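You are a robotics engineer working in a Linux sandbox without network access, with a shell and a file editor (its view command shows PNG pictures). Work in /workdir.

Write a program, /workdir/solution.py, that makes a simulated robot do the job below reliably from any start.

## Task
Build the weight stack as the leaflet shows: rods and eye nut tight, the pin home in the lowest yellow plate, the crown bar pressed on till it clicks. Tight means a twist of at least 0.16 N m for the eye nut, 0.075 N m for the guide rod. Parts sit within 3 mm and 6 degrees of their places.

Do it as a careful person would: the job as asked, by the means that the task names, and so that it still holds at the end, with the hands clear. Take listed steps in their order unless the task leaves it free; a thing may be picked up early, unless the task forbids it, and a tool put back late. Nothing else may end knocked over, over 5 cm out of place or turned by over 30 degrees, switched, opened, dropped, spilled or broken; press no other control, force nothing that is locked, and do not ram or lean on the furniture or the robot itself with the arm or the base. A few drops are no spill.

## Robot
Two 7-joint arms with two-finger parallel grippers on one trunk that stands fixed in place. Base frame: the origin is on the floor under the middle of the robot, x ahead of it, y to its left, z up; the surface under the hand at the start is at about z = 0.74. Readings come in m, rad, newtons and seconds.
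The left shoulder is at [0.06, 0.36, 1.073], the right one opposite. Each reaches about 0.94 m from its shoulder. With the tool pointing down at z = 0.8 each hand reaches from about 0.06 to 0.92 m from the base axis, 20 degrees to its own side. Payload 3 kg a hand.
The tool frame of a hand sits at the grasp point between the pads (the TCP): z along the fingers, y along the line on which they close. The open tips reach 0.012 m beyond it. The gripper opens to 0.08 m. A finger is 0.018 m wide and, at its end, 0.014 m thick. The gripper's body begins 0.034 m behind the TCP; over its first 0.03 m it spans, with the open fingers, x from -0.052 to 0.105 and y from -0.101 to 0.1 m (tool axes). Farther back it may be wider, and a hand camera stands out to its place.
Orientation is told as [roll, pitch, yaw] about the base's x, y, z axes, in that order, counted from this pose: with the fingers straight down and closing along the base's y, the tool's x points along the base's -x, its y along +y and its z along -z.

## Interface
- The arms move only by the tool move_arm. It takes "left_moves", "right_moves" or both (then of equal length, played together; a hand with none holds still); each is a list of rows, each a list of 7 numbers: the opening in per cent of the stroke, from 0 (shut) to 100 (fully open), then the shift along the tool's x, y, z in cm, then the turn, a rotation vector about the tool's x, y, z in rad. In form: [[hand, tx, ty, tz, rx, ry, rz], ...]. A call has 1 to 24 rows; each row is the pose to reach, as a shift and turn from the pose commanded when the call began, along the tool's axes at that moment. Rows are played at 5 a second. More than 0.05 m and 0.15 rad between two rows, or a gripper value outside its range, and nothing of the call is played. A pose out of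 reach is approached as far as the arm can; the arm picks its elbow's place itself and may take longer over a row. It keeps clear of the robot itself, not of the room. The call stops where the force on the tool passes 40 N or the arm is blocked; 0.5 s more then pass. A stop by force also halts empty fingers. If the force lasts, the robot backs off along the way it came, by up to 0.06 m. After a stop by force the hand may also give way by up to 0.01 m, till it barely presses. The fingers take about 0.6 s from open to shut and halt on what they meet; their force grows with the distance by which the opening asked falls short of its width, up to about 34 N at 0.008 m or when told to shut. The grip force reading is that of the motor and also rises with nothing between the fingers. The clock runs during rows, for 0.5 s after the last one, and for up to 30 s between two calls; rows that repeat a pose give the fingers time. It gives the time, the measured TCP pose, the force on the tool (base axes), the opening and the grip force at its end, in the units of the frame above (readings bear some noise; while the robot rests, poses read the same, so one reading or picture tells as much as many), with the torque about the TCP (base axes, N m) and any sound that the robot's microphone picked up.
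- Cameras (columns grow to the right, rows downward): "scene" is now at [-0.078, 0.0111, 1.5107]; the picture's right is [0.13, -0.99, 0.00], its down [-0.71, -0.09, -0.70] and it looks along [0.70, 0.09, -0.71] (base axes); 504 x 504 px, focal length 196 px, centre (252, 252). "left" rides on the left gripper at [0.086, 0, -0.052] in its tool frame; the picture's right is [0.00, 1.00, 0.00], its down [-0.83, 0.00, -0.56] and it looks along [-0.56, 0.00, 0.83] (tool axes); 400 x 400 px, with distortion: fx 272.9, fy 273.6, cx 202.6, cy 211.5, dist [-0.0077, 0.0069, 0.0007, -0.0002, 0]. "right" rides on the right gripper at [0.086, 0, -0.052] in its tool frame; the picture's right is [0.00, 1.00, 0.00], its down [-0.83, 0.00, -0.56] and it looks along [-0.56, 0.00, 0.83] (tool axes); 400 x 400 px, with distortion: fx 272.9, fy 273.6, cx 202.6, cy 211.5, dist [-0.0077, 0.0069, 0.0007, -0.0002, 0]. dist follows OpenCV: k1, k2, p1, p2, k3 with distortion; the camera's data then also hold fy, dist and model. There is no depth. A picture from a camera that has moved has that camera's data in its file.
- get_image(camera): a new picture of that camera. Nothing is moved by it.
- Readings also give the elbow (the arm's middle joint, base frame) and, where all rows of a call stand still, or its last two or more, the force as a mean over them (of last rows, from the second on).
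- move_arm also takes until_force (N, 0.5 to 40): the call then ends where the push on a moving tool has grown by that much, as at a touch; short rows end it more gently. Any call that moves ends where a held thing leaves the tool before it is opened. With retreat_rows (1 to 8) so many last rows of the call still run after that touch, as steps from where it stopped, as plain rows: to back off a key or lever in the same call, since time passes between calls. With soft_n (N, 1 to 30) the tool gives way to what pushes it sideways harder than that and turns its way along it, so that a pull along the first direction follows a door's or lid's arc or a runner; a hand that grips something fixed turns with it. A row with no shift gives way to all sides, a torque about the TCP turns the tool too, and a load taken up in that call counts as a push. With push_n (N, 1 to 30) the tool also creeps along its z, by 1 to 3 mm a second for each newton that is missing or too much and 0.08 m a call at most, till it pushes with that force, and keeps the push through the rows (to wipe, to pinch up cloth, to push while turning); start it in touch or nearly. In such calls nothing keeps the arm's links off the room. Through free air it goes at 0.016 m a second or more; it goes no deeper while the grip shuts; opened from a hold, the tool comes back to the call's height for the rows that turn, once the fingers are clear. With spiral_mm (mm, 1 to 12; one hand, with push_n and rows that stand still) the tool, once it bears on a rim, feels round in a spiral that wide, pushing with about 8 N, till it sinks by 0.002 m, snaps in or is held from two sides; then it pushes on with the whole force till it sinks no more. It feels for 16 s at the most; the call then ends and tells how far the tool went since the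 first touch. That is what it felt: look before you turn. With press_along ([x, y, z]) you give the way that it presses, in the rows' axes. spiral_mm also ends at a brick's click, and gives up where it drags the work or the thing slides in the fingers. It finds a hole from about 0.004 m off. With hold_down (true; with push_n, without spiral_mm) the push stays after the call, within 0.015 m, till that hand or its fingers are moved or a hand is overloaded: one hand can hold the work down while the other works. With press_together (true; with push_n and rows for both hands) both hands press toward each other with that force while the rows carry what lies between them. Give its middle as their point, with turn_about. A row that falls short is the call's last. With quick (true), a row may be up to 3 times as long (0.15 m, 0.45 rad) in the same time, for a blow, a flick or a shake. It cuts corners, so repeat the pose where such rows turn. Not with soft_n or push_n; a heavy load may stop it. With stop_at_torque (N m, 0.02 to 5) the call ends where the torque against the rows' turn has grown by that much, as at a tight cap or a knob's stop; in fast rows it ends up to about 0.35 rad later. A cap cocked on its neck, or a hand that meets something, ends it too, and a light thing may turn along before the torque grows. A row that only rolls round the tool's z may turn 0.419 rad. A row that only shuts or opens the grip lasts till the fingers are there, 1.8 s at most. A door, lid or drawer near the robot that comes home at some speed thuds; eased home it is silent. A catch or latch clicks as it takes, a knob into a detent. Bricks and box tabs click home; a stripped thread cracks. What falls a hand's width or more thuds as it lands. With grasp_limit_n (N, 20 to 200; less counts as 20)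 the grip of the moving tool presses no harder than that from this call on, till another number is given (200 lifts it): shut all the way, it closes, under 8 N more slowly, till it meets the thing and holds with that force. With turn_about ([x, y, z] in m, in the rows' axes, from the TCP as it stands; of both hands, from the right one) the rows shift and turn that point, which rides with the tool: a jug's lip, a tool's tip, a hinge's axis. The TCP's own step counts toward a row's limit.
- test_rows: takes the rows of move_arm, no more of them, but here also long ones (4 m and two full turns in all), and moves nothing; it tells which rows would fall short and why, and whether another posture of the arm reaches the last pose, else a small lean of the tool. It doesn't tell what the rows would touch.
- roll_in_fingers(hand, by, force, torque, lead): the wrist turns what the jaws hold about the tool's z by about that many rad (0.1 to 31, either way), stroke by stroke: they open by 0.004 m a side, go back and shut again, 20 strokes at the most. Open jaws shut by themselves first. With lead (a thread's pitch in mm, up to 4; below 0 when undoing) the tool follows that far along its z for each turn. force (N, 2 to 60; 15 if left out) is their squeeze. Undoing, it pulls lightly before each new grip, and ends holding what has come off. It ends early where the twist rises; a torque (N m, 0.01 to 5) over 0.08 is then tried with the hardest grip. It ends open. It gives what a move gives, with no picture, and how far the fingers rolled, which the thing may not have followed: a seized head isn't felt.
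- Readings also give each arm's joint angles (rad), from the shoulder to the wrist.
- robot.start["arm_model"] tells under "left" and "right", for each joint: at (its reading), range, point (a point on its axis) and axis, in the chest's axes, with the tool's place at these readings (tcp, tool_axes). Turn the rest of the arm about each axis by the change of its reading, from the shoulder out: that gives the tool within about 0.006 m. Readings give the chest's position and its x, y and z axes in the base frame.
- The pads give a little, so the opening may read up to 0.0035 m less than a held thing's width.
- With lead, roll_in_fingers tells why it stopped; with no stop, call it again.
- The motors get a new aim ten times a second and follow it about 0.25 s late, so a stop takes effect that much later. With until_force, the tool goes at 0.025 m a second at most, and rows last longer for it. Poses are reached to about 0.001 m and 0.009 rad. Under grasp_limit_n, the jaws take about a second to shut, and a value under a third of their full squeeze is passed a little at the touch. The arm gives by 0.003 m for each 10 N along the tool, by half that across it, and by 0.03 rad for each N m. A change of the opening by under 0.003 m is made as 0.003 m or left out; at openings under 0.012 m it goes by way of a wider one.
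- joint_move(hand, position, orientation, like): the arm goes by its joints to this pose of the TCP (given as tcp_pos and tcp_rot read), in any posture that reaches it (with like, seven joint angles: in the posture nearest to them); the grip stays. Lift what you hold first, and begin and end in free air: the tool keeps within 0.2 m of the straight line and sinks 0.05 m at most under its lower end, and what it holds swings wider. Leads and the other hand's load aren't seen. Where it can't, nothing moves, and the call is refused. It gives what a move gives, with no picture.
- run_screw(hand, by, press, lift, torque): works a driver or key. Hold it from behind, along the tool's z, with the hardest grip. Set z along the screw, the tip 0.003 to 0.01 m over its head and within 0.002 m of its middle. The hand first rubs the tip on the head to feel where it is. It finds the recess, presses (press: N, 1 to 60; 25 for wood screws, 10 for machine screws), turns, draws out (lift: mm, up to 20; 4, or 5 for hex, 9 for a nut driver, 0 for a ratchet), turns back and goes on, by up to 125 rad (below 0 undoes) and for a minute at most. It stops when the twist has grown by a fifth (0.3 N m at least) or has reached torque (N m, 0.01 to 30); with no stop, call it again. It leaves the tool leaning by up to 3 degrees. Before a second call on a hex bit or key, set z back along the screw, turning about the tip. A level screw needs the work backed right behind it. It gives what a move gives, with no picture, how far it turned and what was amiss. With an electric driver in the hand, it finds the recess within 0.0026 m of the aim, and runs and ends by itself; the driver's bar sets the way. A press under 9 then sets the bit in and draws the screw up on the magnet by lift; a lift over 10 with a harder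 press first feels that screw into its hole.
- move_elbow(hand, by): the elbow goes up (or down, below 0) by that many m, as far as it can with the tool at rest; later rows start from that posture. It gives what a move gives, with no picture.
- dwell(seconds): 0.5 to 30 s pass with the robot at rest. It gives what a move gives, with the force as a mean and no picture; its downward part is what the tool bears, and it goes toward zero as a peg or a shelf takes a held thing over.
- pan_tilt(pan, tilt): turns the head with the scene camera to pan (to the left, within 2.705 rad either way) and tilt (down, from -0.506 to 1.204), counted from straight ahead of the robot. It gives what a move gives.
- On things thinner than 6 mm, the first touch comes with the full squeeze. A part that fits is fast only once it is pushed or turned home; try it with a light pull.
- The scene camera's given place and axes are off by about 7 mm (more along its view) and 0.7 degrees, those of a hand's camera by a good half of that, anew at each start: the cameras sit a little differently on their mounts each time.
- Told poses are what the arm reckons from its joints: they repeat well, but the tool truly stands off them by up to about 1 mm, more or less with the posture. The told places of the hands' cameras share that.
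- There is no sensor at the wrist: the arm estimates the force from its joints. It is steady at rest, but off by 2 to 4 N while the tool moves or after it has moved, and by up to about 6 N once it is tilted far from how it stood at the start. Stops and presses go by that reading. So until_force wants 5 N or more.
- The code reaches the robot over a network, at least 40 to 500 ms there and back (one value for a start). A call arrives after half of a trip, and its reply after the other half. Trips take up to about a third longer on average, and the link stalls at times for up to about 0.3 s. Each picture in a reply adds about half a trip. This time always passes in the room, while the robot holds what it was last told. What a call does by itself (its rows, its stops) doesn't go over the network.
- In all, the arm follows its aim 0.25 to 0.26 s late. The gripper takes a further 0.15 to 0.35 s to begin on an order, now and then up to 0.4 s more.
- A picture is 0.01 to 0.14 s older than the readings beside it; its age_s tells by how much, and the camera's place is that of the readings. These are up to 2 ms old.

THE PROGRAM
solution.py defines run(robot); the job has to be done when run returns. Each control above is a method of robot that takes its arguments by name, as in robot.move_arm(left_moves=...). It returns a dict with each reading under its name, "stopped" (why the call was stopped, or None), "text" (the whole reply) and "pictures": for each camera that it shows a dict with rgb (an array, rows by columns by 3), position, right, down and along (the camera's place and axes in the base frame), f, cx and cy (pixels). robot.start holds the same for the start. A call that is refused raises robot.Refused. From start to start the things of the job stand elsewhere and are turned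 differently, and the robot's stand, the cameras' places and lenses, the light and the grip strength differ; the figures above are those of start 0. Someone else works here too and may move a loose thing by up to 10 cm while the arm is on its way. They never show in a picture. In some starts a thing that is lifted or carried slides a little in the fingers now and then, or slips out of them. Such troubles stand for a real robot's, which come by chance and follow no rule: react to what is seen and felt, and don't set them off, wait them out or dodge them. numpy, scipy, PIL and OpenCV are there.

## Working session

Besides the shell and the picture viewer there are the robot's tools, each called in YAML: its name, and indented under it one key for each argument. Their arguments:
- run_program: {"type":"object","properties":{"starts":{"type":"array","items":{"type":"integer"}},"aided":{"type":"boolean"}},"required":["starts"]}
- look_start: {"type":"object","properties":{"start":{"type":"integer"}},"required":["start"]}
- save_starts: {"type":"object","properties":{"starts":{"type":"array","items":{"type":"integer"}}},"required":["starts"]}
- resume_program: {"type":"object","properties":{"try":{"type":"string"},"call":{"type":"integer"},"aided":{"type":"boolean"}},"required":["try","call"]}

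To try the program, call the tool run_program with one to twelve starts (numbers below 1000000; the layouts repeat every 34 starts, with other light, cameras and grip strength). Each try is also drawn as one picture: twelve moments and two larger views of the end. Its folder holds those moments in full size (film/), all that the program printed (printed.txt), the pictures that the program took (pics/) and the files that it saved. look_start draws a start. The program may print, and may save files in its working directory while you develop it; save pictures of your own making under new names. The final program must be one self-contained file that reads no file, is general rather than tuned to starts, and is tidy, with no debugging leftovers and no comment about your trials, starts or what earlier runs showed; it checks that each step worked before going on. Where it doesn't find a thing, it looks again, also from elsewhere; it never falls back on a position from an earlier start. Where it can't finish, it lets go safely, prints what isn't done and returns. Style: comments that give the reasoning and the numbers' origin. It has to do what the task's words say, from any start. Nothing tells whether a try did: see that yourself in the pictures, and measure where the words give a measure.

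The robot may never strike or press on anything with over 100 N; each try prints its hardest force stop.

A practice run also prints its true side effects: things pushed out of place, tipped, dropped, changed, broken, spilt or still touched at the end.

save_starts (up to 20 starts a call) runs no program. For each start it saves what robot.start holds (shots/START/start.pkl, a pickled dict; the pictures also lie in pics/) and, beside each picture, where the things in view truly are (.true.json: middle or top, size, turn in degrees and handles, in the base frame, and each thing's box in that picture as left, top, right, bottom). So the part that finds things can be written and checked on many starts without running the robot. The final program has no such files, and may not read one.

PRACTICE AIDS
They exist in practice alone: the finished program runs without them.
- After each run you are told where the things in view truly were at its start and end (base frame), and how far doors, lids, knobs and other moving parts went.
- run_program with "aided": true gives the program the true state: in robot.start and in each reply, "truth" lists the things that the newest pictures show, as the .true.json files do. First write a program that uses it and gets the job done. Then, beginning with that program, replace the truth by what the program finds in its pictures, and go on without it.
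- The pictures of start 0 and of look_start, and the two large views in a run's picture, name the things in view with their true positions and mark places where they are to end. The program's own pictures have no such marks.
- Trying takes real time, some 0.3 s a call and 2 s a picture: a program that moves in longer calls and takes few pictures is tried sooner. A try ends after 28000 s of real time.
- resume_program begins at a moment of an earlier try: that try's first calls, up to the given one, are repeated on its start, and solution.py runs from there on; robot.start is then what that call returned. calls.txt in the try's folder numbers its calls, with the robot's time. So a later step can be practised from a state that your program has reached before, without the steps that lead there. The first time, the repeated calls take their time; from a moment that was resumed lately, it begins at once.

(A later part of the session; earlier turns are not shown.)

```bash
cd /workdir && cat src/k_fitting.py dbg.py
```

```text
# ----------------------------------------------------------------------------------------------
# Lining a held part up with its place, and seeing whether it got there
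# ----------------------------------------------------------------------------------------------
class Fitting(Handling):
    def built(self, *kinds):
        return [t for t in self.things if t.built and (not kinds or t.kind in kinds)]

    def anchor(self, views, marks, near, hidden_by=()):
        """Move the views together so that they show the marks just where these are known to be.

        What is then measured in them is relative to the marks, and free of the arm's own error.
        """
        pivot = pose(near)
        group = Group(*[(t.part, inv(pivot) @ t.T) for t in marks])
        solids = solids_of(t for t in self.built() if all(t.T is not m.T for m in marks)) + list(hidden_by)
        f = close_fit(group, pivot, views, [0.002] * 3 + [0.002, 0.002, 0.01], 0.003, solids)
        LOG("anchor", f.share, f.count, (f.T[:3, 3] - near) * 1000, rotvec(f.T), f.spread[:3] * 1000)
        # The joints between plates of one colour do not show.
        if f.share < (0.25 if marks[0].part is PLATE else 0.5):
            raise Trouble("the stack is not seen where it stood")
        for view in views:
            view.cam, view.tool = pivot @ inv(f.T) @ view.cam, pivot @ inv(f.T) @ view.tool

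    def regard(self, arm, views):
        """Measure how the part sits in the hand. Between the pads it can slide and swing."""
        thing, G = arm.thing, arm.T
        in_hand, solids = Group((thing.part, arm.held)), solids_of(self.built())
        solids += [s.moved(G) for s in finger_solids(arm.opening)]
        slid = search(in_hand, G, views[0], {0: span(0.008, MM), 2: span(0.008, MM), 4: span(0.15, 0.03)}, solids)[0]
        f = max((close_fit(in_hand, P, views, (0.003, 0.001, 0.003, 0.01, 0.05, 0.01), 0.002, solids) for P in (G, slid)),
                key=lambda f: f.share)
        LOG("regard", thing.kind, f.share, f.count, (inv(G) @ f.T)[:3, 3] * 1000, rotvec(inv(G) @ f.T), f.spread[:3] * 1000, f.spread[3:])
        if f.share < 0.4:
            raise Trouble(f"the {thing.kind} is not seen in the hand")
        arm.held = inv(G) @ f.T @ arm.held

    def line_up(self, arm, marks, mouth, target, distance, zeniths):
        """Measure the held part against the marks: by its own hand's camera, and by the other's from across."""
        helper, hand = self.other(arm), arm.solids()
        load, views = [s.moved(arm.T) for s in arm.load], [arm.look()]
        self.anchor(views, marks, mouth, load)
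        view = self.look_at(helper, target, distance, zeniths, -helper.sign * np.array([1.2, 1.0, 1.9, 0.8, 1.4]), hand)
        if view:
            self.anchor([view], marks, mouth, hand + load)
            views.insert(0, view)
        self.regard(arm, views)
        self.park(helper)

    def sink(self, arm, G, way=-EZ, force=6):
        """Move the held part along `way` until the tool is as far as G. At a rim, feel round for the hole."""
        for _ in range(3):
            if arm.feel(pose(way * ((G[:3, 3] - arm.aim[:3, 3]) @ way)) @ arm.aim, force, 0.003):
                return
            if (G[:3, 3] - arm.T[:3, 3]) @ way < MM:
                return
            LOG("caught", arm.thing.kind, arm.T[:3, 3] - G[:3, 3], arm.force)
            arm.play([arm.aim] * 2, push_n=7, spiral_mm=3, press_along=[float(v) for v in way @ arm.aim[:3, :3]])
        raise Trouble(f"the {arm.thing.kind} does not find its hole")

    def grasp(self, arm, thing, G, opening, away):
        """Shut the jaws on a part that is in the stack already, coming from `away`."""
        arm.grip = opening
        if apart(arm.aim, G) > 0.08:
            arm.leave()
            self.travel(arm, pose(away) @ G)
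        arm.way_out = pose(away) @ G
        if not arm.feel(G, 8):
            raise Trouble(f"the fingers met something beside the {thing.kind}")
        arm.take(thing)
        arm.check_hold()

    def inspect(self, arm, goal, yaw):
        """A picture of that place in the stack, from before it and to one side."""
        self.park(self.other(arm))
        height = goal[2, 3] - self.base.p[2]
        view = self.look_at(arm, goal[:3, 3] - 0.35 * height * EZ, 0.17 + 0.5 * height, (1.0, 0.8, 0.6),
                            arm.sign * (yaw + np.array([0, 0.3, -0.3, 0.6])), through=self.built())
        if view is None:
            raise Trouble("no clear view of the stack")
        return view

    def locate(self, thing, goal, view):
        """The part's pose at its place or on the way in, as the picture shows it; None if it does not."""
        solids = solids_of(self.built())
        self.anchor([view], [self.base] + self.built("rod"), goal[:3, 3], thing.at(goal).solids())
        if thing.part is PIN:  # part way in, its knob droops
            ways = {0: np.arange(-0.034, MM, 0.002), 2: np.arange(-0.008, MM, 0.002), 4: np.arange(-0.2, 0.01, 0.05)}
        else:
            ways = {2: np.arange(0, 0.013 if thing.part in (ROD, NUT) else ROD_PLACES[0][2, 3] + self.base.p[2] - goal[2, 3], MM)}
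        starts = [goal @ turn(z=a) for a in np.arange(0, np.pi, 0.2 if thing.part is NUT else 4)]
        fits = [close_fit(thing.part, T, [view], [0.002] * 3 + [0.03, 0.03, 0.05], 0.002, solids)
                for T in [thing.T] + [search(thing.part, T, view, ways, solids)[0] for T in starts]]
        f = fits[0] if fits[0].share > 0.7 else max(fits, key=lambda f: f.share)
        LOG("locate", thing.kind, f.share, f.count, (inv(goal) @ f.T)[:3, 3] * 1000, rotvec(inv(goal) @ f.T), f.spread[:3] * 1000, fits[0].share)
        return f.T if f.share > 0.5 else None

    def sits(self, arm, thing, goal, view=None):
        """Whether the part is seen at its place. In doubt, look again from two more sides."""
        seen = None
        for yaw in [None] * (view is not None) + [-0.6, 0.4]:
            T = self.locate(thing, goal, view if yaw is None else self.inspect(arm, goal, yaw))
            if T is not None and norm(T[:3, 3] - goal[:3, 3]) < 2.5 * MM:
                thing.T = pose(goal[:3, 3], T[:3, :3]) if thing.part is NUT else goal
                return True
            seen = seen if T is None else T
        thing.T, thing.entered = (thing.T, False) if seen is None else (seen, True)
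        return False

import pickle, time, traceback, glob, os
np.set_printoptions(precision=4,suppress=True,linewidth=250)
class Counting:
    def __init__(s,r): s.r=r; s.n=0; s.t=0; s.last_move=0; s.start=r.start; s.Refused=r.Refused; s.truth=None
    def __getattr__(s,k):
        f=getattr(s.r,k)
        def g(**kw):
            s.n+=1; out=f(**kw); s.t=out.get('t',s.t)
            if k!='get_image': s.last_move=s.n
            t=out['text']
            if out.get('stopped') or k=='roll_in_fingers' or any(w in t for w in('out of reach','leant','blocked','heard','went since')):
                ex=[l for l in t.split('\n') if not l.startswith(('left_','right_','chest','head','t:')) and 'joints allow' not in l]
                LOG('   !!',k,' | '.join(ex).replace("the force on the tool changed by as much as was asked; the commanded pose now lies on the row's line, as far along as the tool got",'touch')[:330])
            if 'passed its limit' in t and RESUME: raise KeyError('force stop')
            return out
        return g
ROBOT=None; LOGF=None
def LOG(*a):
    global LOGF
    if ROBOT is None: return print(*a)
    if LOGF is None: LOGF=open('log.txt','a')
    f=lambda x: np.array2string(np.asarray(x),precision=4 if np.abs(x).max()<.3 else 3 if np.abs(x).max()<1.5 else 1,suppress_small=True) if isinstance(x,np.ndarray) and x.size else f'{x:.4g}' if isinstance(x,float) else str(x)
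    LOGF.write(f'[{ROBOT.n} {ROBOT.t:.0f}s v{NV[0]-1}] '+' '.join(map(f,a))+'\n'); LOGF.flush()
NV=[0]
_look=Arm.look
def _dlook(s):
    v=_look(s); d={k:x for k,x in v.__dict__.items() if k in('told','cam','tool','opening','f','c','dist','size','wood')}
    d|={'side':s.side,'T':s.T,'rgb':v.rgb,'classes':None,'held':s.held if s.thing else None,'kind':s.thing and s.thing.kind}
    pickle.dump(d,open(f'v{NV[0]:03d}.pkl','wb')); NV[0]+=1; return v
Arm.look=_dlook
PARTS=dict(base=BASE,head=HEAD,stand=STAND,holder=HOLDER,rod=ROD)|{k:v.part for k,v in KINDS.items()}
def dump_things(things): return [(t.kind,t.T,t.built,[(s.T,s.half,s.round) for s in t.part.solids] if t.kind in('clutter','wall') else None) for t in things]
def load_things(L):
    out=[]
    for k,T,b,so in L:
        t=Thing(k,Clutter([Solid(*x) for x in so]) if so else PARTS[k],T); t.built=t.entered=b; out.append(t)
    return out
def checkpoint(b,k):
    for a in b.arms: a.play([a.aim])
    d=dict(step=k,call=ROBOT.n,things=dump_things(b.things),table=b.table,kit=b.kit,start=START,arms=[dict(fix=a.fix,bias=a.bias,wood=a.wood,grip=a.grip,aim=a.aim) for a in b.arms])
    pickle.dump(d,open(f'ck{k+2:02d}.pkl','wb')); LOG('=== checkpoint',k+2,'call',ROBOT.n,'cpu %.0f'%time.process_time(),'q3',b.left.q[2],b.right.q[2])
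def restore(robot,path):
    global START
    d=pickle.load(open(path,'rb')); START=d['start']; now=robot.start
    robot.start=dict(START)|{k:v for k,v in now.items() if k!='arm_model'}
    b=Builder(robot); robot.n=d['call']
    b.things=load_things(d['things']); b.base=b.all('base')[0]; b.table,b.kit=d['table'],d['kit']
    for a,x in zip(b.arms,d['arms']): a.__dict__.update(x); a.read(now)
    return b,d['step']
def run(robot):
    global ROBOT,START
    ROBOT=Counting(robot)
    try:
        if RESUME: b,k0=restore(ROBOT,RESUME)
        else:
            START={k:v for k,v in robot.start.items() if k not in('pictures','truth')}
            b=Builder(ROBOT); b.survey(); k0=-1
            LOG('found',[(t.kind,*map(float,t.p[:2].round(3))) for t in b.things],'missing',[k.name for k in b.missing()],'bias',b.left.bias*1000)
            checkpoint(b,-1)
        if k0<0: b.prepare(); k0=0; checkpoint(b,0)
        for k,s in enumerate(b.plan()):
            if k>=k0 and k<STOP: LOG('--- step',k,s[0]); b.step(*s); checkpoint(b,k+1)
        b.park(*b.arms); print('done',ROBOT.n,'calls',ROBOT.t,'s')
    except Exception as e:
        LOG(traceback.format_exc()); print('FAILED',repr(e)[:200])
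```

```bash
cd /workdir && cat src/l_steps.py
```

```text
# ----------------------------------------------------------------------------------------------
# The leaflet's steps
# ----------------------------------------------------------------------------------------------
# The tool's yaw from the rods' line within which the hand's body sinks between the rods.
WINDOW = 0.87
PIN_FORCES, PIN_ENOUGH = (8, 14, 20, 26), 10


class Builder(Fitting):
    """Each step has two halves: entering the part, and driving it home. The second can be repeated."""

    def find_thread(self, arm, entered):
        """Lower the part into the thread's lead-in, where it rests 7.5 mm above its place; on the rim it is 11."""
        for _ in range(3):
            arm.feel(shift(z=-0.010) @ arm.aim, 5, 0.002)
            LOG("touch", arm.thing.kind, ((arm.T @ arm.held)[:3, 3] - entered[:3, 3]) * 1000, arm.force)
            if (arm.T @ arm.held)[2, 3] < entered[2, 3]:
                return
            arm.play([arm.aim] * 2, push_n=6, spiral_mm=3)
        raise Trouble(f"the {arm.thing.kind} does not find its thread")

    def try_thread(self, arm):
        """A light pull tells whether the thread has caught."""
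        if arm.feel(shift(z=0.004) @ arm.aim, 5, 0.001):
            raise Trouble(f"the {arm.thing.kind}'s thread has not caught")
        arm.thing.entered = True

    def enter_rod(self, arm, goal):
        foot = apply(goal, -(ROD_LENGTH - 0.011) * EZ)  # the mouth of the hole

        def upright(height):
            """The tool's pose with the rod upright and its end so high over the mouth."""
            P = arm.aim @ arm.held
            return frame(foot + (ROD_LENGTH + height) * EZ, EZ, P[:3, 0]) @ inv(arm.held)

        self.travel(arm, *[pose(foot + (ROD_LENGTH + 0.015) * EZ - R @ arm.held[:3, 3], R)
                           for R in (rot(a * EZ) @ DOWN for a in (0, 0.5, -0.5))])
        arm.way_out = arm.aim
        arm.settle(upright(0.006), MM)
        self.line_up(arm, [self.base] + self.built("rod"), foot, foot + 0.04 * EZ, 0.22, (1.0, 0.8))
        arm.settle(upright(0.002), point=apply(arm.held, -ROD_LENGTH * EZ))
        self.find_thread(arm, shift(z=0.0093) @ goal)
        arm.roll(3.0, 0.13)
        arm.jaws(0)
        self.try_thread(arm)

    def tighten_rod(self, arm, rod, goal):
        if not arm.thing:
            self.grasp(arm, rod, tool_pose(rod.p - 0.024 * EZ), 0.035, 0.06 * EZ)
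        arm.thing, rod.T, arm.way_out = None, goal, shift(z=0.06) @ arm.aim
        # 0.13 N m leaves a margin over the task's 0.075. The thread takes six turns, a call about three.
        if not any(arm.roll(31, 0.13) for _ in range(3)):
            raise Trouble("the rod does not come tight")
        arm.jaws(0.035)
        arm.leave()

    def thread(self, arm, goal, entry, depth):
        """Set the held part over the rods, `entry` above its place, and lead it down by `depth`."""
        thing, rods = arm.thing, self.built("rod")
        spins = np.arange(16) * np.pi / 8 if thing.part is BUFFER else (0, np.pi)
        places = [shift(z=entry) @ goal @ turn(z=a) for a in spins]
        bare = Space(arm, self.around(), arm.opening + 0.014)
        # The camera goes to the arm's own side, which leaves the other side to the other hand.
        for P in sorted(places, key=lambda P: -arm.sign * (P @ inv(arm.held))[1, 0]):
            G = P @ inv(arm.held)
            if bare.hand(shift(z=-depth) @ G) >= -0.003 and self.reach(arm, [shift(z=0.055) @ G @ shift(y=0.04)]) is not None:
                break
        else:
            raise Trouble(f"no way to bring the {thing.kind} over the rods")
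        arm.play([arm.aim])
        views = [arm.look()]
        hidden = [s.moved(arm.T) for s in arm.load]
        arm.go(shift(z=0.055) @ G @ shift(y=-0.04), hold=2)
        arm.check_hold()
        views.append(arm.look())
        self.anchor(views, [Thing("rod", ROD_TOP, t.T) for t in rods], np.append(goal[:2, 3], rods[0].p[2]),
                    hidden + [s.moved(arm.T) for s in arm.load])
        self.regard(arm, views[1:])
        G = P @ inv(arm.held)
        arm.go(shift(z=0.02) @ G, 0.02, hold=0)
        arm.way_out = arm.aim
        arm.settle(G, point=apply(arm.held, -0.131 * EZ * (thing.part is HEAD)))
        return shift(z=-depth) @ G

    def enter_on_rods(self, arm, goal):
        """A plate or buffer goes from 10 mm over the rods' tops to well down their shafts."""
        self.sink(arm, self.thread(arm, goal, self.built("rod")[0].p[2] + 0.010 - goal[2, 3], 0.041))
        arm.thing.entered = True

    def enter_head(self, arm, goal):
        # The stem's end, 131 mm down, enters the stack before the plate meets the rods.
        self.sink(arm, self.thread(arm, goal, 0.127, 0.067))
        arm.thing.entered = True

    def let_slide(self, arm, thing, goal):
        """A rubber buffer is left to slide down its rod; if it has stuck, it is led down."""
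        if not arm.thing:
            return self.hand_down(arm, thing, goal)
        arm.release(0.04)
        thing.T = goal
        arm.leave(shift(z=0.07) @ arm.aim)

    def hand_down(self, arm, thing, goal):
        """The hand from above cannot follow a plate down the rods, so the other takes it by its end."""
        helper, reach = self.other(arm), 0.058
        if thing.part is BUFFER:
            helper, reach = self.left if goal[1, 3] > self.base.p[1] else self.right, 0.008
        if arm.thing:
            thing.T = arm.T @ arm.held
        else:
            self.park(self.other(helper))
        outward, helper.grip = goal[:3, 0] * np.sign(goal[1, 0]) * helper.sign, 0.05
        space = Space(helper, self.around(thing) + [self.other(helper).without_load()], helper.grip)
        for lean in (0.26, 0.17, 0.08):
            G = frame(thing.p + reach * outward + 0.004 * EZ, -np.cos(lean) * outward - np.sin(lean) * EZ, EZ)
            if space.hand(G) >= -0.003 and self.reach(helper, [pose(0.07 * outward) @ G]) is not None:
                break
        else:
            raise Trouble(f"the {helper.side} hand cannot get at the {thing.kind}")
        helper.way_out = helper.aim
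        helper.go(G, 0.015)
        helper.jaws(KINDS["buffer"].squeeze * (thing.part is BUFFER))
        LOG("helper grip", helper.opening, helper.squeeze, helper.force)
        if arm.thing:
            arm.release(0.05)
            arm.leave(shift(z=0.08) @ arm.aim)
        # Down to 3 mm over its place, or as far as the table lets the hand go.
        space, q, drop = Space(helper, self.around(thing), 0.05), helper.q, 0
        while drop < thing.p[2] - goal[2, 3] - 0.0045:
            q = helper.chain.inverse(shift(z=-drop - 0.003) @ G, q)
            if q is None or space.clearance(q) < -0.002:
                break
            drop += 0.003
        helper.way_out, thing.T = None, goal
        try:
            helper.feel(shift(z=-drop) @ helper.aim, 14)
            LOG("lowered", helper.T[2, 3] - 0.004 - goal[2, 3], helper.force)
        finally:
            helper.jaws(0.05)
            helper.by(0.07 * outward + 0.02 * EZ, hold=1)
        return helper.look()

    def enter_pin(self, arm, goal):
        pin, way = arm.thing, goal[:3, 0]
        hole, plates = apply(goal, 0.011 * EX), self.built("red", "yellow")[-5:]

        def out_by(length):
            return pose(-length * way) @ goal @ inv(arm.held)

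        self.travel(arm, out_by(0.06))
        arm.way_out = arm.aim
        arm.settle(out_by(0.046), MM)
        view = arm.look()
        self.anchor([view], plates, hole, pin.at(arm.T @ arm.held).solids())
        self.regard(arm, [view])
        arm.settle(out_by(0.042), point=apply(arm.held, PIN_TIP * EX))
        # The hand's body lets the 40 mm shaft go in by 16 mm. Let go there, the knob droops.
        self.sink(arm, out_by(0.024), way)
        pin.entered = True
        arm.release(0.034)
        mouth, hanging, view = pose(hole, goal[:3, :3]), Group((PIN, shift(x=-0.035))), arm.look()
        self.anchor([view], plates, hole, pin.solids())
        T = search(hanging, mouth, view, {4: span(0.2, 0.02), 5: span(0.1, 0.02)})[0]
        f = close_fit(hanging, T, [view], (0.001, 0, 0, 0, 0.1, 0.1), 0.001)
        LOG("hanging", f.share, (f.T[:3, 3] - hole) * 1000, rotvec(inv(mouth) @ f.T))
        if f.share < 0.5:
            raise Trouble("the pin is not seen in its hole")
        pin.T = f.T @ shift(x=-0.035)

    def push_pin(self, arm, pin, goal):
        """Leaning back by 41 degrees, the hand can follow the knob right up to the plate."""
        way, droop = goal[:3, 0], rotvec(inv(goal) @ pin.T)[1]
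        G = tool_pose(apply(pin.T, -0.007 * EX), yaw_of(goal), droop - 0.72)
        self.grasp(arm, pin, G, 0.034, 0.02 * EZ - 0.05 * way)
        arm.settle(pose(way * ((pin.p - goal[:3, 3]) @ way)) @ goal @ inv(arm.held))
        for force in PIN_FORCES:
            short = (goal[:3, 3] - (arm.aim @ arm.held)[:3, 3]) @ way
            arm.feel(pose(way * (short + 0.016)) @ arm.aim, force, 0.002)
            LOG("pin push", ((arm.T @ arm.held)[:3, 3] - goal[:3, 3]) * 1000, arm.force)
            if force > PIN_ENOUGH and (goal[:3, 3] - (arm.T @ arm.held)[:3, 3]) @ way < 0.002:
                break
        arm.release(0.034)
        pin.T = goal
        arm.leave()

    def pass_nut(self, arm):
        """A lying nut is taken by its collar; turned upright, the other hand can take it by the ring."""
        helper, nut = self.other(arm), arm.thing
        self.park(helper)
        helper.grip = 0.018
        ring_top = shift(z=RING_AT + 0.0175)
        places = [flat(self.base.p[0] - back, y, 1.0, yaw) for back in (0.1, 0.18) for y in (0, arm.sign * -0.1)
                  for yaw in np.arange(16) * np.pi / 8]
        for P in sorted(places, key=lambda P: (P @ inv(arm.held))[:3, 2] @ (-0.5, arm.sign, 0)):
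            if self.reach(arm, [P @ inv(arm.held)], twists=(0, 1.5, -1.5)) is not None:
                break
        else:
            raise Trouble("no room to pass the nut over")
        arm.check_hold()
        nut.T = arm.T @ arm.held
        G = self.travel(helper, *[shift(z=0.035) @ nut.T @ ring_top @ pose(R=rot(a * EZ) @ DOWN) for a in (0, np.pi)])
        on_nut = inv(nut.T) @ shift(z=-0.035) @ G
        view = helper.look()
        f = close_fit(NUT, nut.T, [view], [0.002] * 3 + [0.1, 0.03, 0.03], 0.003, arm.solids())
        LOG("pass", f.share, (f.T[:3, 3] - nut.p) * 1000, rotvec(inv(nut.T) @ f.T))
        nut.T = f.T
        helper.settle(f.T @ shift(z=0.025) @ on_nut)
        helper.way_out = helper.aim
        if not helper.feel(f.T @ shift(z=-0.025) @ inv(f.T) @ helper.aim, 7):
            raise Trouble("the fingers met the nut's ring")
        helper.take(nut)
        helper.check_hold()
        arm.thing = None
        arm.jaws(0.034)
        arm.go(arm.aim @ shift(z=-0.06), 0.02)
        helper.leave()
        self.park(arm)
        nut.resting = flat(0, 0, TABLE) @ NUT_RESTS[0]
        return helper

    def enter_nut(self, arm, goal):
        """The thread takes six turns: begun at this angle, the ring comes home inside the window."""
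        if arm.opening > 0.012:
            arm = self.pass_nut(arm)
        nut, mouth, rods = arm.thing, goal[:3, 3] + 0.012 * EZ, yaw_of(self.base.T)

        def upright(height, yaw):
            P = frame(goal[:3, 3] + height * EZ, EZ, (tool_pose(mouth, rods + yaw) @ arm.held)[:3, 0])
            return P @ inv(arm.held)

        self.travel(arm, upright(0.06, np.pi / 2))
        arm.way_out = arm.aim
        arm.settle(upright(0.017, np.pi / 2), MM)
        self.line_up(arm, self.built("head", "rod"), mouth, mouth, 0.25, (1.25, 1.05))
        arm.settle(upright(0.014, 0.25), point=apply(arm.held, -COLLAR * EZ))
        self.find_thread(arm, shift(z=0.0095) @ goal)
        axis = pose((arm.T @ arm.held)[:3, 3])
        arm.play([axis @ turn(z=-a) @ inv(axis) @ arm.aim for a in np.linspace(0, 0.25 + WINDOW, 14)], push_n=4)
        LOG("nut turned", ((arm.T @ arm.held)[:3, 3] - goal[:3, 3]) * 1000, arm.force)
        self.try_thread(arm)
        nut.T, self.free_strokes = flat(*goal[:3, 3], rods - WINDOW), 11

    def tighten_nut(self, arm, nut, goal):
        """Half a turn at a time, since the jaws can only hold the ring by its flat sides.

        Over the rods the hand's body lets the pads reach just the ring's top. That runs the nut down,
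        but the final twist wants the deeper grip that the window between the rods allows.
        """
        rods, top = yaw_of(self.base.T), self.built("rod")[0].p[2]

        def hand(yaw, depth):
            return tool_pose((*goal[:2, 3], top - depth), rods + yaw)

        def swing(start, end, depth, step):
            arm.play([hand(a, depth) for a in np.linspace(start, end, int(abs(end - start) / step) + 2)])

        def hand_yaw():
            return wrap(yaw_of(arm.T) - np.pi - rods)

        def take_ring(yaw, depth):
            arm.way_out = hand(yaw, 0.005)
            arm.jaws(0.016)
            swing(hand_yaw(), yaw, 0.017, 0.4)
            if not arm.feel(hand(yaw, depth), 8, 0.004):
                raise Trouble("the fingers came down on the nut's ring")
            arm.jaws(0)
            LOG("ring", yaw, arm.opening, arm.force, (arm.T[:3, 3] - goal[:3, 3]) * 1000, arm.q[6])
            if not 0.004 < arm.opening < 0.012:
                raise Trouble("the fingers missed the nut's ring")

        if not arm.thing:
            arm.grip = 0.016
            self.travel(arm, hand(0, 0.005))
        arm.thing, tight = None, 0
        for _ in range(22):
            yaw = (yaw_of(nut.T) - rods + WINDOW - 0.2) % np.pi - WINDOW + 0.2
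            inside = yaw < WINDOW + 0.05
            if not tight:
                take_ring(yaw, 0.040 if inside and not self.free_strokes else 0.0315)
            if self.free_strokes:
                self.free_strokes -= 1
                swing(yaw, -WINDOW, 0.0315, 0.25)
            else:
                # 0.22 N m leaves a margin over the task's 0.16. The pads wind up, so it is asked for twice.
                by = 0.2 if tight else min(1.5, yaw + WINDOW if inside else yaw - WINDOW)
                tight = tight + 1 if arm.roll(by, 0.22) else 0
                LOG("roll", yaw, by, hand_yaw(), tight, arm.opening, arm.T[2, 3] - top)
            nut.T = flat(*goal[:3, 3], rods + hand_yaw())
            if tight == 2:
                arm.jaws(0.016)
                arm.leave(shift(z=0.07) @ arm.aim)
                return
        raise Trouble("the nut does not come tight")

    def enter_crown(self, arm, goal):
        # It rests on the spigots' catches 2 mm above its place.
        self.sink(arm, self.thread(arm, goal, 0.015, 0.011))
        arm.thing.entered = True

    def press_crown(self, arm, crown, goal):
        if not arm.thing:
            self.grasp(arm, crown, tool_pose(crown.p + 0.004 * EZ, yaw_of(self.base.T)), 0.05, 0.05 * EZ)
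        for force in (8, 15, 22, 28, 34, 34):
            clicked = arm.clicked  # one more push after the click makes sure of both rods
            # The arm gives by half a millimetre for each newton.
            arm.feel(shift(z=goal[2, 3] - 0.022 - (arm.aim @ arm.held)[2, 3]) @ arm.aim, force, 0.0015)
            LOG("crown push", ((arm.T @ arm.held)[:3, 3] - goal[:3, 3]) * 1000, arm.force)
            if clicked:
                break
        else:
            raise Trouble("the crown bar does not click")
        arm.release(0.05)
        crown.T = goal
        arm.leave(shift(z=0.05) @ arm.aim)

    def clear_hands(self):
        """Get the hands out of tight places. Returns what they have lost or had to let go."""
        gone = []

        def let_go(arm):
            gone.append(arm.thing)
            arm.release(min(STROKE, arm.opening + 0.012))

        for arm in self.arms:
            arm.play([arm.aim])
            if not arm.thing and arm.squeeze > 2 or arm.thing and (arm.thing.entered or not arm.holds()):
                let_go(arm)
        if self.left.thing and self.left.thing is self.right.thing:
            let_go(min(self.arms, key=lambda arm: arm.opening))
        for arm in self.arms:
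            if not arm.leave(until_force=15):
                let_go(arm)
                arm.leave()
        return [t for t in gone if t and all(t is not arm.thing for arm in self.arms)]

    def recover(self, goal=None):
        """After trouble: empty the hands, and find again what they have lost."""
        lost = self.clear_hands()
        for arm in self.arms:
            if arm.thing and arm.thing.kind in KINDS:
                self.put_aside(arm)
        for thing in lost:
            # What slipped over its place may well have gone in.
            thing.entered |= goal is not None and norm((thing.p - goal[:3, 3])[:2]) < 0.03
            if not thing.entered:
                self.seek(thing)

    def step(self, kind, place, enter, drive):
        thing, troubled = None, False
        for _ in range(7):
            goal = self.base.T @ place
            try:
                if troubled:
                    self.recover(goal)
                if troubled and thing and thing.entered:
                    if self.sits(arm, thing, goal) and drive in (self.hand_down, self.let_slide):
                        break
                    if not thing.entered:
                        self.seek(thing)
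                if not (thing and thing.entered):
                    arm = self.fetch(kind)
                    thing = arm.thing
                    enter(arm, goal)
                    arm = next((a for a in self.arms if a.thing), arm)
                if self.sits(arm, thing, goal, drive(arm, thing, goal)):
                    break
                thing.entered = True
                raise Trouble("it is not seen at its place")
            except Trouble as trouble:
                LOG("TROUBLE", kind, trouble)
                print(f"{kind}: {trouble}; trying again")
                troubled = True
        else:
            raise Hopeless(f"the {kind} could not be put in its place")
        thing.built = True

    def plan(self):
        steps = [("rod", T, self.enter_rod, self.tighten_rod) for T in ROD_PLACES]
        steps += [("buffer", T, self.enter_on_rods, self.let_slide) for T in LOW_BUFFERS]
        steps += [(colour, T, self.enter_on_rods, self.hand_down) for colour, T in zip(COLOURS, PLATE_PLACES)]
        steps += [("head", HEAD_PLACE, self.enter_head, self.hand_down), ("pin", PIN_PLACE, self.enter_pin, self.push_pin),
                  ("nut", NUT_PLACE, self.enter_nut, self.tighten_nut)]
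        steps += [("buffer", T, self.enter_on_rods, self.let_slide) for T in HIGH_BUFFERS]
        return steps + [("crown", CROWN_PLACE, self.enter_crown, self.press_crown)]

    def prepare(self):
        for troubled in range(6):
            try:
                if troubled:
                    self.recover()
                return self.clear_site()
            except Trouble as trouble:
                LOG("TROUBLE", trouble)
                print(f"clearing the site: {trouble}; trying again")
```

```bash
cd /workdir && cat src/i_bench.py src/j_handling.py
```

```text
# ----------------------------------------------------------------------------------------------
# The bench: getting about, and knowing where things are
# ----------------------------------------------------------------------------------------------
class Hopeless(Exception):
    """The job cannot go on."""


def camera_pose(target, distance, zenith, yaw):
    """The tool pose whose camera shows the target a little below the middle, away from the fingers."""
    ahead = rot(yaw * EZ) @ EX
    eye = target + distance * (np.cos(zenith) * EZ - np.sin(zenith) * ahead)
    return frame(eye, np.sin(zenith + 0.1) * ahead - np.cos(zenith + 0.1) * EZ, cross(EZ, ahead)) @ inv(MOUNT)


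class Bench:
    def __init__(self, robot):
        self.robot = robot
        self.left, self.right = self.arms = [Arm(robot, "left"), Arm(robot, "right")]
        self.things, self.table, self.base = [], AREA, None

    def other(self, arm):
        return self.right if arm is self.left else self.left

    def all(self, *kinds):
        return [t for t in self.things if t.kind in kinds]

    def loose(self, *kinds):
        return [t for t in self.all(*kinds or KINDS) if not t.built]

    def around(self, *but):
        """All that stands or lies anywhere, but for these things and what the hands hold."""
        return [t for t in self.things if t not in but and all(t is not arm.thing for arm in self.arms)]

    def fixed(self):
        return [t for t in self.around() if t.built or t.kind not in KINDS]

    def space(self, arm, *but):
        others = [] if self.other(arm) in but else [self.other(arm)]
        return Space(arm, self.around(*but) + others, max(arm.opening, arm.grip), arm.load)

    # ---- getting about

    def reach(self, arm, targets, twists=(0,), but=()):
        """Travel to the first of the targets to which there is a clear way; None if there is none."""
        space = self.space(arm, *but)
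        for T in targets:
            if arm.chain.stretch(T) > 1 or space.hand(T) < 0:
                continue
            for q in arm.chain.postures(T, twists):
                way = space.route(arm.q, q) if space.clearance(q) >= 0 else None
                if way is not None:
                    arm.play(thinned(arm.aim, way + [T]) + [T])
                    return T
        return None

    def travel(self, arm, *targets, **options):
        T = self.reach(arm, targets, **options)
        if T is None:
            raise Trouble(f"no clear way for the {arm.side} arm")
        return T

    def park(self, *arms):
        """High up before its own shoulder a hand is out of the way of everything."""
        for arm in arms:
            home = tool_pose((0.38, arm.sign * 0.42, 1.08))
            if apart(arm.aim, home) > 0.01:
                arm.leave()
                self.travel(arm, home)
                arm.raise_elbow()

    def look_at(self, arm, target, distance, zeniths, yaws, solids=(), through=()):
        """A picture of the target from the first of these directions with a clear sight, or None."""
        solids = list(solids) + solids_of(t for t in self.around() if t.top > target[2] + 0.02 and t not in through
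                                          and min(s.distance(target) for s in t.solids()) > 0.01)

        def clear(T):
            eye = (T @ MOUNT)[:3, 3]
            return not any(s.hides(eye, target[None], 0.004)[0] for s in solids)

        arm.grip = arm.grip if arm.thing else STROKE
        poses = (camera_pose(target, distance * k, z, y) for k in (1, 1.35) for y in yaws for z in zeniths)
        return None if self.reach(arm, filter(clear, poses)) is None else arm.look()

    def nearer(self, p):
        return min((arm for arm in self.arms if not arm.thing), key=lambda arm: norm(p - arm.chain.points[1]))

    def look_round(self, p, distance, count):
        """Pictures of the place p from a few sides."""
        arm = self.nearer(p)
        self.park(self.other(arm))
        outward = np.arctan2(*(p - arm.chain.points[1])[1::-1])
        views = [self.look_at(arm, p, distance, (0.55, 0.3, 0.8), outward + np.array(turns))
                 for turns in ((0, 0.3, -0.3), (-0.9, -1.3, -0.6), (0.9, 1.3, 0.6))[:count]]
        return [v for v in views if v]

    # ---- knowing where things are

    def overview(self, ahead=0.0):
        """Pictures of all that the hands can reach, in two rows, from above the tallest thing."""
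        views = []
        for arm, ys in ((self.left, (0.66, 0.47, 0.28, 0.09)), (self.right, (-0.54, -0.39, -0.24, -0.07))):
            self.park(*self.arms)
            arm.grip, own = STROKE, []
            for x, pitch, row in ((0.49, 0.3, ys), (0.73, 0.15, ys[::-1])):
                for y in np.array(row) + ahead:
                    drawn_in = 0.25 * max(0, abs(y - arm.sign * 0.36) - 0.15)
                    arm.go(tool_pose((x - drawn_in, y, 1.07), 0, pitch), hold=2)
                    own.append(arm.look())
            arm.wood = wood_tint(own) if arm.wood is None else arm.wood
            for view in own:
                view.wood, view.arm = arm.wood, arm
            views += own
        self.park(*self.arms)
        return views

    def calibrate_cameras(self, base):
        """Learn each camera's mount on the base plate, and make both arms agree on where that is."""
        middle, found = base[:3, 3], []
        for arm in self.arms:
            over, views = tool_pose((middle[0] - 0.1, middle[1], 1.08)), []
            arm.go(over)
            for yaw, zenith, distance in ((0, 0.3, 0.3), (-1.6, 0.55, 0.26), (-0.9, 0.9, 0.3),
                                          (0, 0.75, 0.22), (0.5, 0.3, 0.26), (1.0, 0.75, 0.28)):
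                T = camera_pose(middle, distance, zenith, yaw * arm.sign)
                if arm.chain.postures(T):
                    arm.go(T, hold=2)
                    views.append(arm.look())
            arm.go(over)
            self.park(arm)
            found.append(calibrate(views, base))
        if any(f is None or f[1].share < 0.7 for f in found):
            return None
        common = between(found[0][1].T, found[1][1].T, 0.5)
        for arm, (fix, own) in zip(self.arms, found):
            arm.fix, arm.bias = fix, common[:3, 3] - own.T[:3, 3]
            arm.T, arm.aim = pose(arm.bias) @ arm.T, pose(arm.bias) @ arm.aim
        return common

    def survey(self):
        for arm in self.arms:
            arm.go(shift(z=1.08 - arm.T[2, 3]) @ arm.T)
        views = []
        for aside in (0, -0.07, 0.06):
            views += self.overview(aside)
            if self.base is None:
                rough = find_base(views)
                T = None if rough is None else self.calibrate_cameras(rough)
                if T is None:
                    continue
                self.base = Thing("base", BASE, T)
                for view in views:
                    view.cam = pose(view.arm.bias) @ view.told @ view.arm.fix
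            stand = find_fixture(views, FULL_STAND, 0.143, (0.130, 0.036))
            holder = find_fixture(views, FULL_HOLDER, 0.060, (0.100, 0.036))
            if stand is not None and holder is not None:
                break
        else:
            raise Hopeless("the base plate, the rods or the head plate cannot be found")
        self.things = [self.base, Thing("stand", STAND, stand), Thing("head", HEAD, stand @ PERCHED),
                       Thing("holder", HOLDER, holder)] + [Thing("rod", ROD, holder @ T) for T in RACKED]
        parts = find_loose(views, [k for k in KINDS.values() if k.part is not NUT], self.things)
        self.table, clutter = find_clutter(views, self.things + parts)
        self.things += parts + clutter
        # The kit's own share of the table ends a little beyond its two fixtures.
        self.kit = (self.table[0] + 0.02, self.table[1] - 0.06, stand[1, 3] - 0.13, self.table[3] - 0.02)
        self.things += find_loose(views, [KINDS["nut"]], self.things, self.kit)

    def missing(self):
        return [k for k in KINDS.values() if len(self.all(k.name)) < k.count]

    def resurvey(self, aside=0.0):
        """Forget where the loose parts were, and find them afresh."""
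        views = self.overview(aside)
        self.things = [t for t in self.things if t not in self.loose()]
        self.restock(views, self.kit)

    def restock(self, views, area):
        for kind in self.missing():
            found = find_loose(views, [kind], self.around(), area)
            self.things += found[:kind.count - len(self.all(kind.name))]

    def seek(self, thing):
        """The part is not where it was: look round that place, then over the whole table."""
        if thing.kind not in KINDS:
            thing.T = thing.resting
            return
        self.things.remove(thing)
        p, count = np.append(thing.p[:2], TABLE), len(self.all(thing.kind))
        views = self.look_round(p, 0.3, 2)
        self.restock(views, (p[0] - 0.2, min(p[0] + 0.2, self.kit[1]), max(p[1] - 0.2, self.kit[2]), p[1] + 0.2))
        if len(self.all(thing.kind)) == count:
            self.resurvey()

    def confirm(self, thing, views):
        """Put the part's pose right from near pictures; False if they do not show it there."""
        solids = solids_of(t for t in self.around(thing) if norm(t.p - thing.p) < 0.3)
        if thing.part is NUT:
            f = nut_near(views, apply(thing.T, 0.015 * EZ), solids)
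        else:
            T = search(thing.part, thing.T, views[0], {0: span(0.005, MM), 1: span(0.005, MM)}, solids)[0]
            f = max((close_fit(thing.part, P, views, KINDS[thing.kind].unknown, 0.002, solids) for P in (thing.T, T)),
                    key=lambda f: f.share)
        LOG("confirm", thing.kind, f.share, (f.T[:3, 3] - thing.p) * 1000)
        latest = Match(thing.part, f.T, views[-1], 1.5, solids)
        if f.share < (0.4 if thing.part is NUT else 0.5) or latest.hits < 0.25 * latest.total:
            return False
        thing.T = f.T
        return True
# ----------------------------------------------------------------------------------------------
# Fetching parts
# ----------------------------------------------------------------------------------------------
class Handling(Bench):
    def come_over(self, thing, grip):
        """Bring the hand over the grip and look. Returns the grip's pose as the part truly lies."""
        arm, was = grip.arm, thing.T
        # Polished steel needs pictures from several sides, and an awkward grip may face away.
        views = self.look_round(thing.p, 0.18, 2) if thing.part is NUT or not grip.fitting else []
        self.park(self.other(arm))
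        arm.grip = grip.opening
        self.travel(arm, shift(z=HOVER) @ grip.T)
        if not self.confirm(thing, views + [arm.look()]):
            self.seek(thing)
            return None
        G = (pose(thing.p - was[:3, 3]) if thing.part is BUFFER else thing.T @ inv(was)) @ grip.T
        space = self.space(arm, thing)
        above = space.straight(arm.q, shift(z=HOVER) @ G, -0.002)
        if apart(G, grip.T) > 0.03 or above is None or space.straight(above, G, -0.002) is None:
            return None
        arm.settle(shift(z=HOVER) @ G, 0.6 * MM)
        return G

    def pick(self, thing, grip):
        """Lift the part by that grip. False if it lay elsewhere, so that the plan is void."""
        arm, kind = grip.arm, KINDS[thing.kind]
        G = self.come_over(thing, grip)
        if G is None:
            return False
        arm.way_out, thing.resting = arm.aim, thing.T
        if not arm.feel(shift(z=-HOVER) @ arm.aim, 9) and arm.T[2, 3] > G[2, 3] + 0.002:
            raise Trouble(f"the fingers met something beside the {thing.kind}")
        arm.take(thing, kind.squeeze)
        arm.held[1, 3] = 0
        arm.check_hold()
        arm.leave()
        arm.check_hold()
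        return True

    def finished_bench(self):
        """The things that will be in the way once the stack stands."""
        stack = [Thing("rod", ROD, self.base.T @ T) for T in ROD_PLACES]
        stack.append(Thing("stack", Clutter([box((0.13, 0.036, 0.15), (0, 0, 0.084))]), self.base.T))
        return [t for t in self.fixed() if t.kind != "rod"] + stack

    def handy(self, thing, things):
        return plan_grip(self.arms, [g for g in grips(thing) if g.fitting], things + [thing], False) is not None

    def free_places(self, thing):
        """Poses on the table where the part would be in nobody's way, the nearest first."""
        others, base = self.around(thing), self.base.p
        points = np.vstack([t.points() for t in others])
        rest = flat(0, 0, thing.resting[2, 3]) @ pose(R=thing.resting[:3, :3])
        rest = turn(z=-yaw_of(rest)) @ rest
        places, wide = [], 0.1 * (thing.part is HEAD)
        for x, y in itertools.product(np.arange(max(self.kit[0] + 0.06, 0.33), base[0] + 0.1, 0.025),
                                      np.arange(self.kit[2], self.kit[3] - 0.06, 0.025)):
            # The lanes beside the base and before its middle are left to the hands that build.
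            beside = abs(x - base[0]) < 0.1 + wide and abs(y - base[1]) < 0.25 + 3 * wide
            lane = beside or x > base[0] - 0.17 - 2 * wide and abs(y - base[1]) < 0.08 + wide
            places.append((np.hypot(x - thing.p[0], y - thing.p[1]) + lane + 0.5 * max(0, x - base[0] + 0.1), x, y))
        for _, x, y in sorted(places):
            near = points[np.hypot(points[:, 0] - x, points[:, 1] - y) < 0.13 + wide]
            for yaw in np.array([0, 4, 1, -1, 3, 5, 2, -2]) * np.pi / 4:
                T = flat(x, y, 0, yaw) @ rest
                if all((s.moved(T).distance(near[:, :3]) - near[:, 3]).min(initial=1) > 0.028 for s in thing.bulk):
                    yield T

    def put_aside(self, arm):
        """Lay down what the hand holds where it can be taken again with the right grip."""
        thing, later = arm.thing, self.finished_bench()
        later += [t for t in self.around() if t in self.loose()]
        if thing.part is HEAD:  # the camera's end up
            thing.resting = shift(z=TABLE) @ TRIPOD @ turn(z=np.pi * (arm.held[0, 0] > 0))
        empty = Space(arm, self.around(), min(STROKE, arm.opening + 0.012))
        for T in itertools.islice(self.free_places(thing), 400):
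            G = T @ inv(arm.held)
            if empty.hand(G) < -0.002 or not any(empty.clearance(q) > -0.002 for q in arm.chain.postures(G)):
                continue
            if (thing.part is HEAD or self.handy(thing.at(T), later)) and self.reach(arm, [shift(z=HOVER) @ G]) is not None:
                arm.way_out = arm.aim
                if arm.feel(G, 7) or arm.T[2, 3] < G[2, 3] + 0.006:
                    LOG("put aside", thing.kind, T[:3, 3], yaw_of(T), arm.T[2, 3] - G[2, 3])
                    arm.release(empty.opening)
                    thing.T = T
                    return arm.leave()
                arm.leave()
        raise Trouble(f"no place to lay down the {thing.kind}")

    def drag(self, thing, press, path):
        """Draw the part along the table under a fingertip: rubber on steel grips better than steel on wood."""
        arm = press.arm
        P = self.come_over(thing, press)
        if P is None:
            return
        arm.way_out = arm.aim
        LOG("drag", thing.kind, arm.side, thing.p, path[-1][1][:3, 3], press.opening, press.T[:3, 2])
        if arm.feel(shift(z=0.004) @ P, 7) and arm.feel(shift(z=-0.006) @ P, 5, 0.0015):
            raise Trouble(f"the fingertip missed the {thing.kind}")
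        start, poses = arm.aim, []
        for tool, _ in path:
            poses += ramp(poses[-1] if poses else start, pose(tool[:3, 3] - press.T[:3, 3]) @ start, 0.005)
        arm.way_out = None
        try:
            arm.play(poses + poses[-1:], push_n=8, press_along=[float(v) for v in -start[2, :3]])
        finally:
            arm.by(HOVER * EZ)
        thing.T = path[-1][1]
        self.seek(thing)

    def shift_part(self, thing, depth=0):
        """One move that makes the part easier to take. False if there is none."""
        grip = plan_grip(self.arms, grips(thing), self.around())
        if grip:
            if self.pick(thing, grip):
                self.put_aside(grip.arm)
            return True
        neighbours = sorted((t for t in self.loose() if t is not thing), key=lambda t: norm(t.p - thing.p))
        grip = plan_grip(self.arms, grips(thing), self.fixed() + [thing])
        if grip and depth < 2:
            for t in neighbours:
                if Space(grip.arm, [t], grip.opening).hand(grip.T) < 0 and self.shift_part(t, depth + 1):
                    return True
        plan = plan_drag(self.arms, thing, self.around(thing), self.table)
        if (plan is None or not plan[2]) and depth < 2:
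            free = plan_drag(self.arms, thing, self.fixed(), self.table)
            for t in neighbours if free else []:
                points = t.points()[:, :3]
                if any(s.distance(points).min() < 0.012 for _, T in free[1] for s in thing.at(T).solids()):
                    if self.shift_part(t, depth + 1):
                        return True
        if plan:
            self.drag(thing, *plan[:2])
        return plan is not None

    def clear_site(self):
        """Move away now those parts near the base that the stack would shut in."""
        passed = []
        for _ in range(30):
            later = self.finished_bench()
            shut_in = [t for t in self.loose() if t not in passed and abs(t.p[1] - self.base.p[1]) < 0.29]
            for thing in sorted(shut_in, key=lambda t: t.p[0]):
                if self.handy(thing, later) or not self.shift_part(thing):
                    passed.append(thing)
                else:
                    break
            else:
                return

    def take_upright(self, kind):
        """Draw a rod out of its holder, or take the head plate, so that its long end hangs from the hand."""
        thing = min(self.loose(kind), key=lambda t: norm(t.p - self.base.p))
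        # 24 mm down the rod the hand's body still clears the top of the other one.
        at, opening, lift = (-0.024, 0.035, 0.075) if kind == "rod" else (0.004, 0.05, 0.15)
        ways = [Grip(thing.T @ pose(at * EZ, rot(a * EZ) @ DOWN), (opening,), 0, True) for a in (0, np.pi)]
        grip = plan_grip(self.arms, ways, self.around())
        if grip is None:
            raise Hopeless(f"the {kind} cannot be reached")
        arm, views = grip.arm, []
        self.park(self.other(arm))
        arm.grip = opening
        for y in (-0.04, 0.04):
            self.travel(arm, shift(z=0.07) @ grip.T @ shift(y=y))
            views.append(arm.look())
        ground = flat(*thing.p[:2], TABLE)
        beside = [t for t in self.loose("holder", "stand", "rod") if t is not thing and norm((t.p - thing.p)[:2]) < 0.07]
        f = close_fit(Group(*[(t.part, inv(ground) @ t.T) for t in beside + [thing]]), ground, views, ON_TABLE, 0.003)
        own = close_fit(thing.part, f.T @ inv(ground) @ thing.T, views, [0.002] * 3 + [0.01, 0.01, 0.05], 0.002,
                        solids_of(beside))
        LOG("fixture", kind, f.share, own.share, (own.T[:3, 3] - thing.p) * 1000, rotvec(inv(thing.T) @ own.T))
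        if own.share < 0.45:
            raise Trouble(f"the {kind} is not seen where it stood")
        G = pose(own.T[:3, 3], rot(rotvec(own.T @ inv(thing.T)) * EZ)) @ pose(-thing.p) @ grip.T
        thing.resting, thing.T = thing.T, own.T
        arm.settle(shift(z=HOVER) @ G, 0.5 * MM)
        arm.way_out = arm.aim
        if not arm.feel(shift(z=-HOVER) @ arm.aim, 9):
            raise Trouble(f"the fingers met something beside the {kind}")
        arm.take(thing)
        arm.check_hold()
        arm.leave(shift(z=lift) @ arm.aim)
        arm.check_hold()
        return arm

    def set_head_aside(self, parts):
        """In its stand the head plate bars the way to what lies far behind it."""
        for head in self.loose("head"):
            if head.T[2, 2] > 0.9 and any(norm((t.p - head.p)[:2]) < 0.25 for t in parts):
                self.put_aside(self.take_upright("head"))
                return True
        return False

    def fetch(self, kind):
        """The arm that now holds a part of this kind, by a grip fit for building it in."""
        for arm in self.arms:
            if arm.thing and arm.thing.kind == kind:
                return arm
        if kind not in KINDS:
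            return self.take_upright(kind)
        fruitless = 0
        for _ in range(14):
            parts = sorted(self.loose(kind), key=lambda t: norm(t.p - self.base.p))
            for thing in parts:
                grip = plan_grip(self.arms, [g for g in grips(thing) if g.fitting], self.around())
                if grip:
                    if self.pick(thing, grip):
                        return grip.arm
                    break
            else:
                if not any(self.shift_part(thing) for thing in parts) and not self.set_head_aside(parts):
                    if fruitless == 2:
                        break
                    self.resurvey((-0.07, 0.06)[fruitless])
                    fruitless += 1
        raise Hopeless(f"no {kind} can be " + ("reached" if self.loose(kind) else "found"))
```

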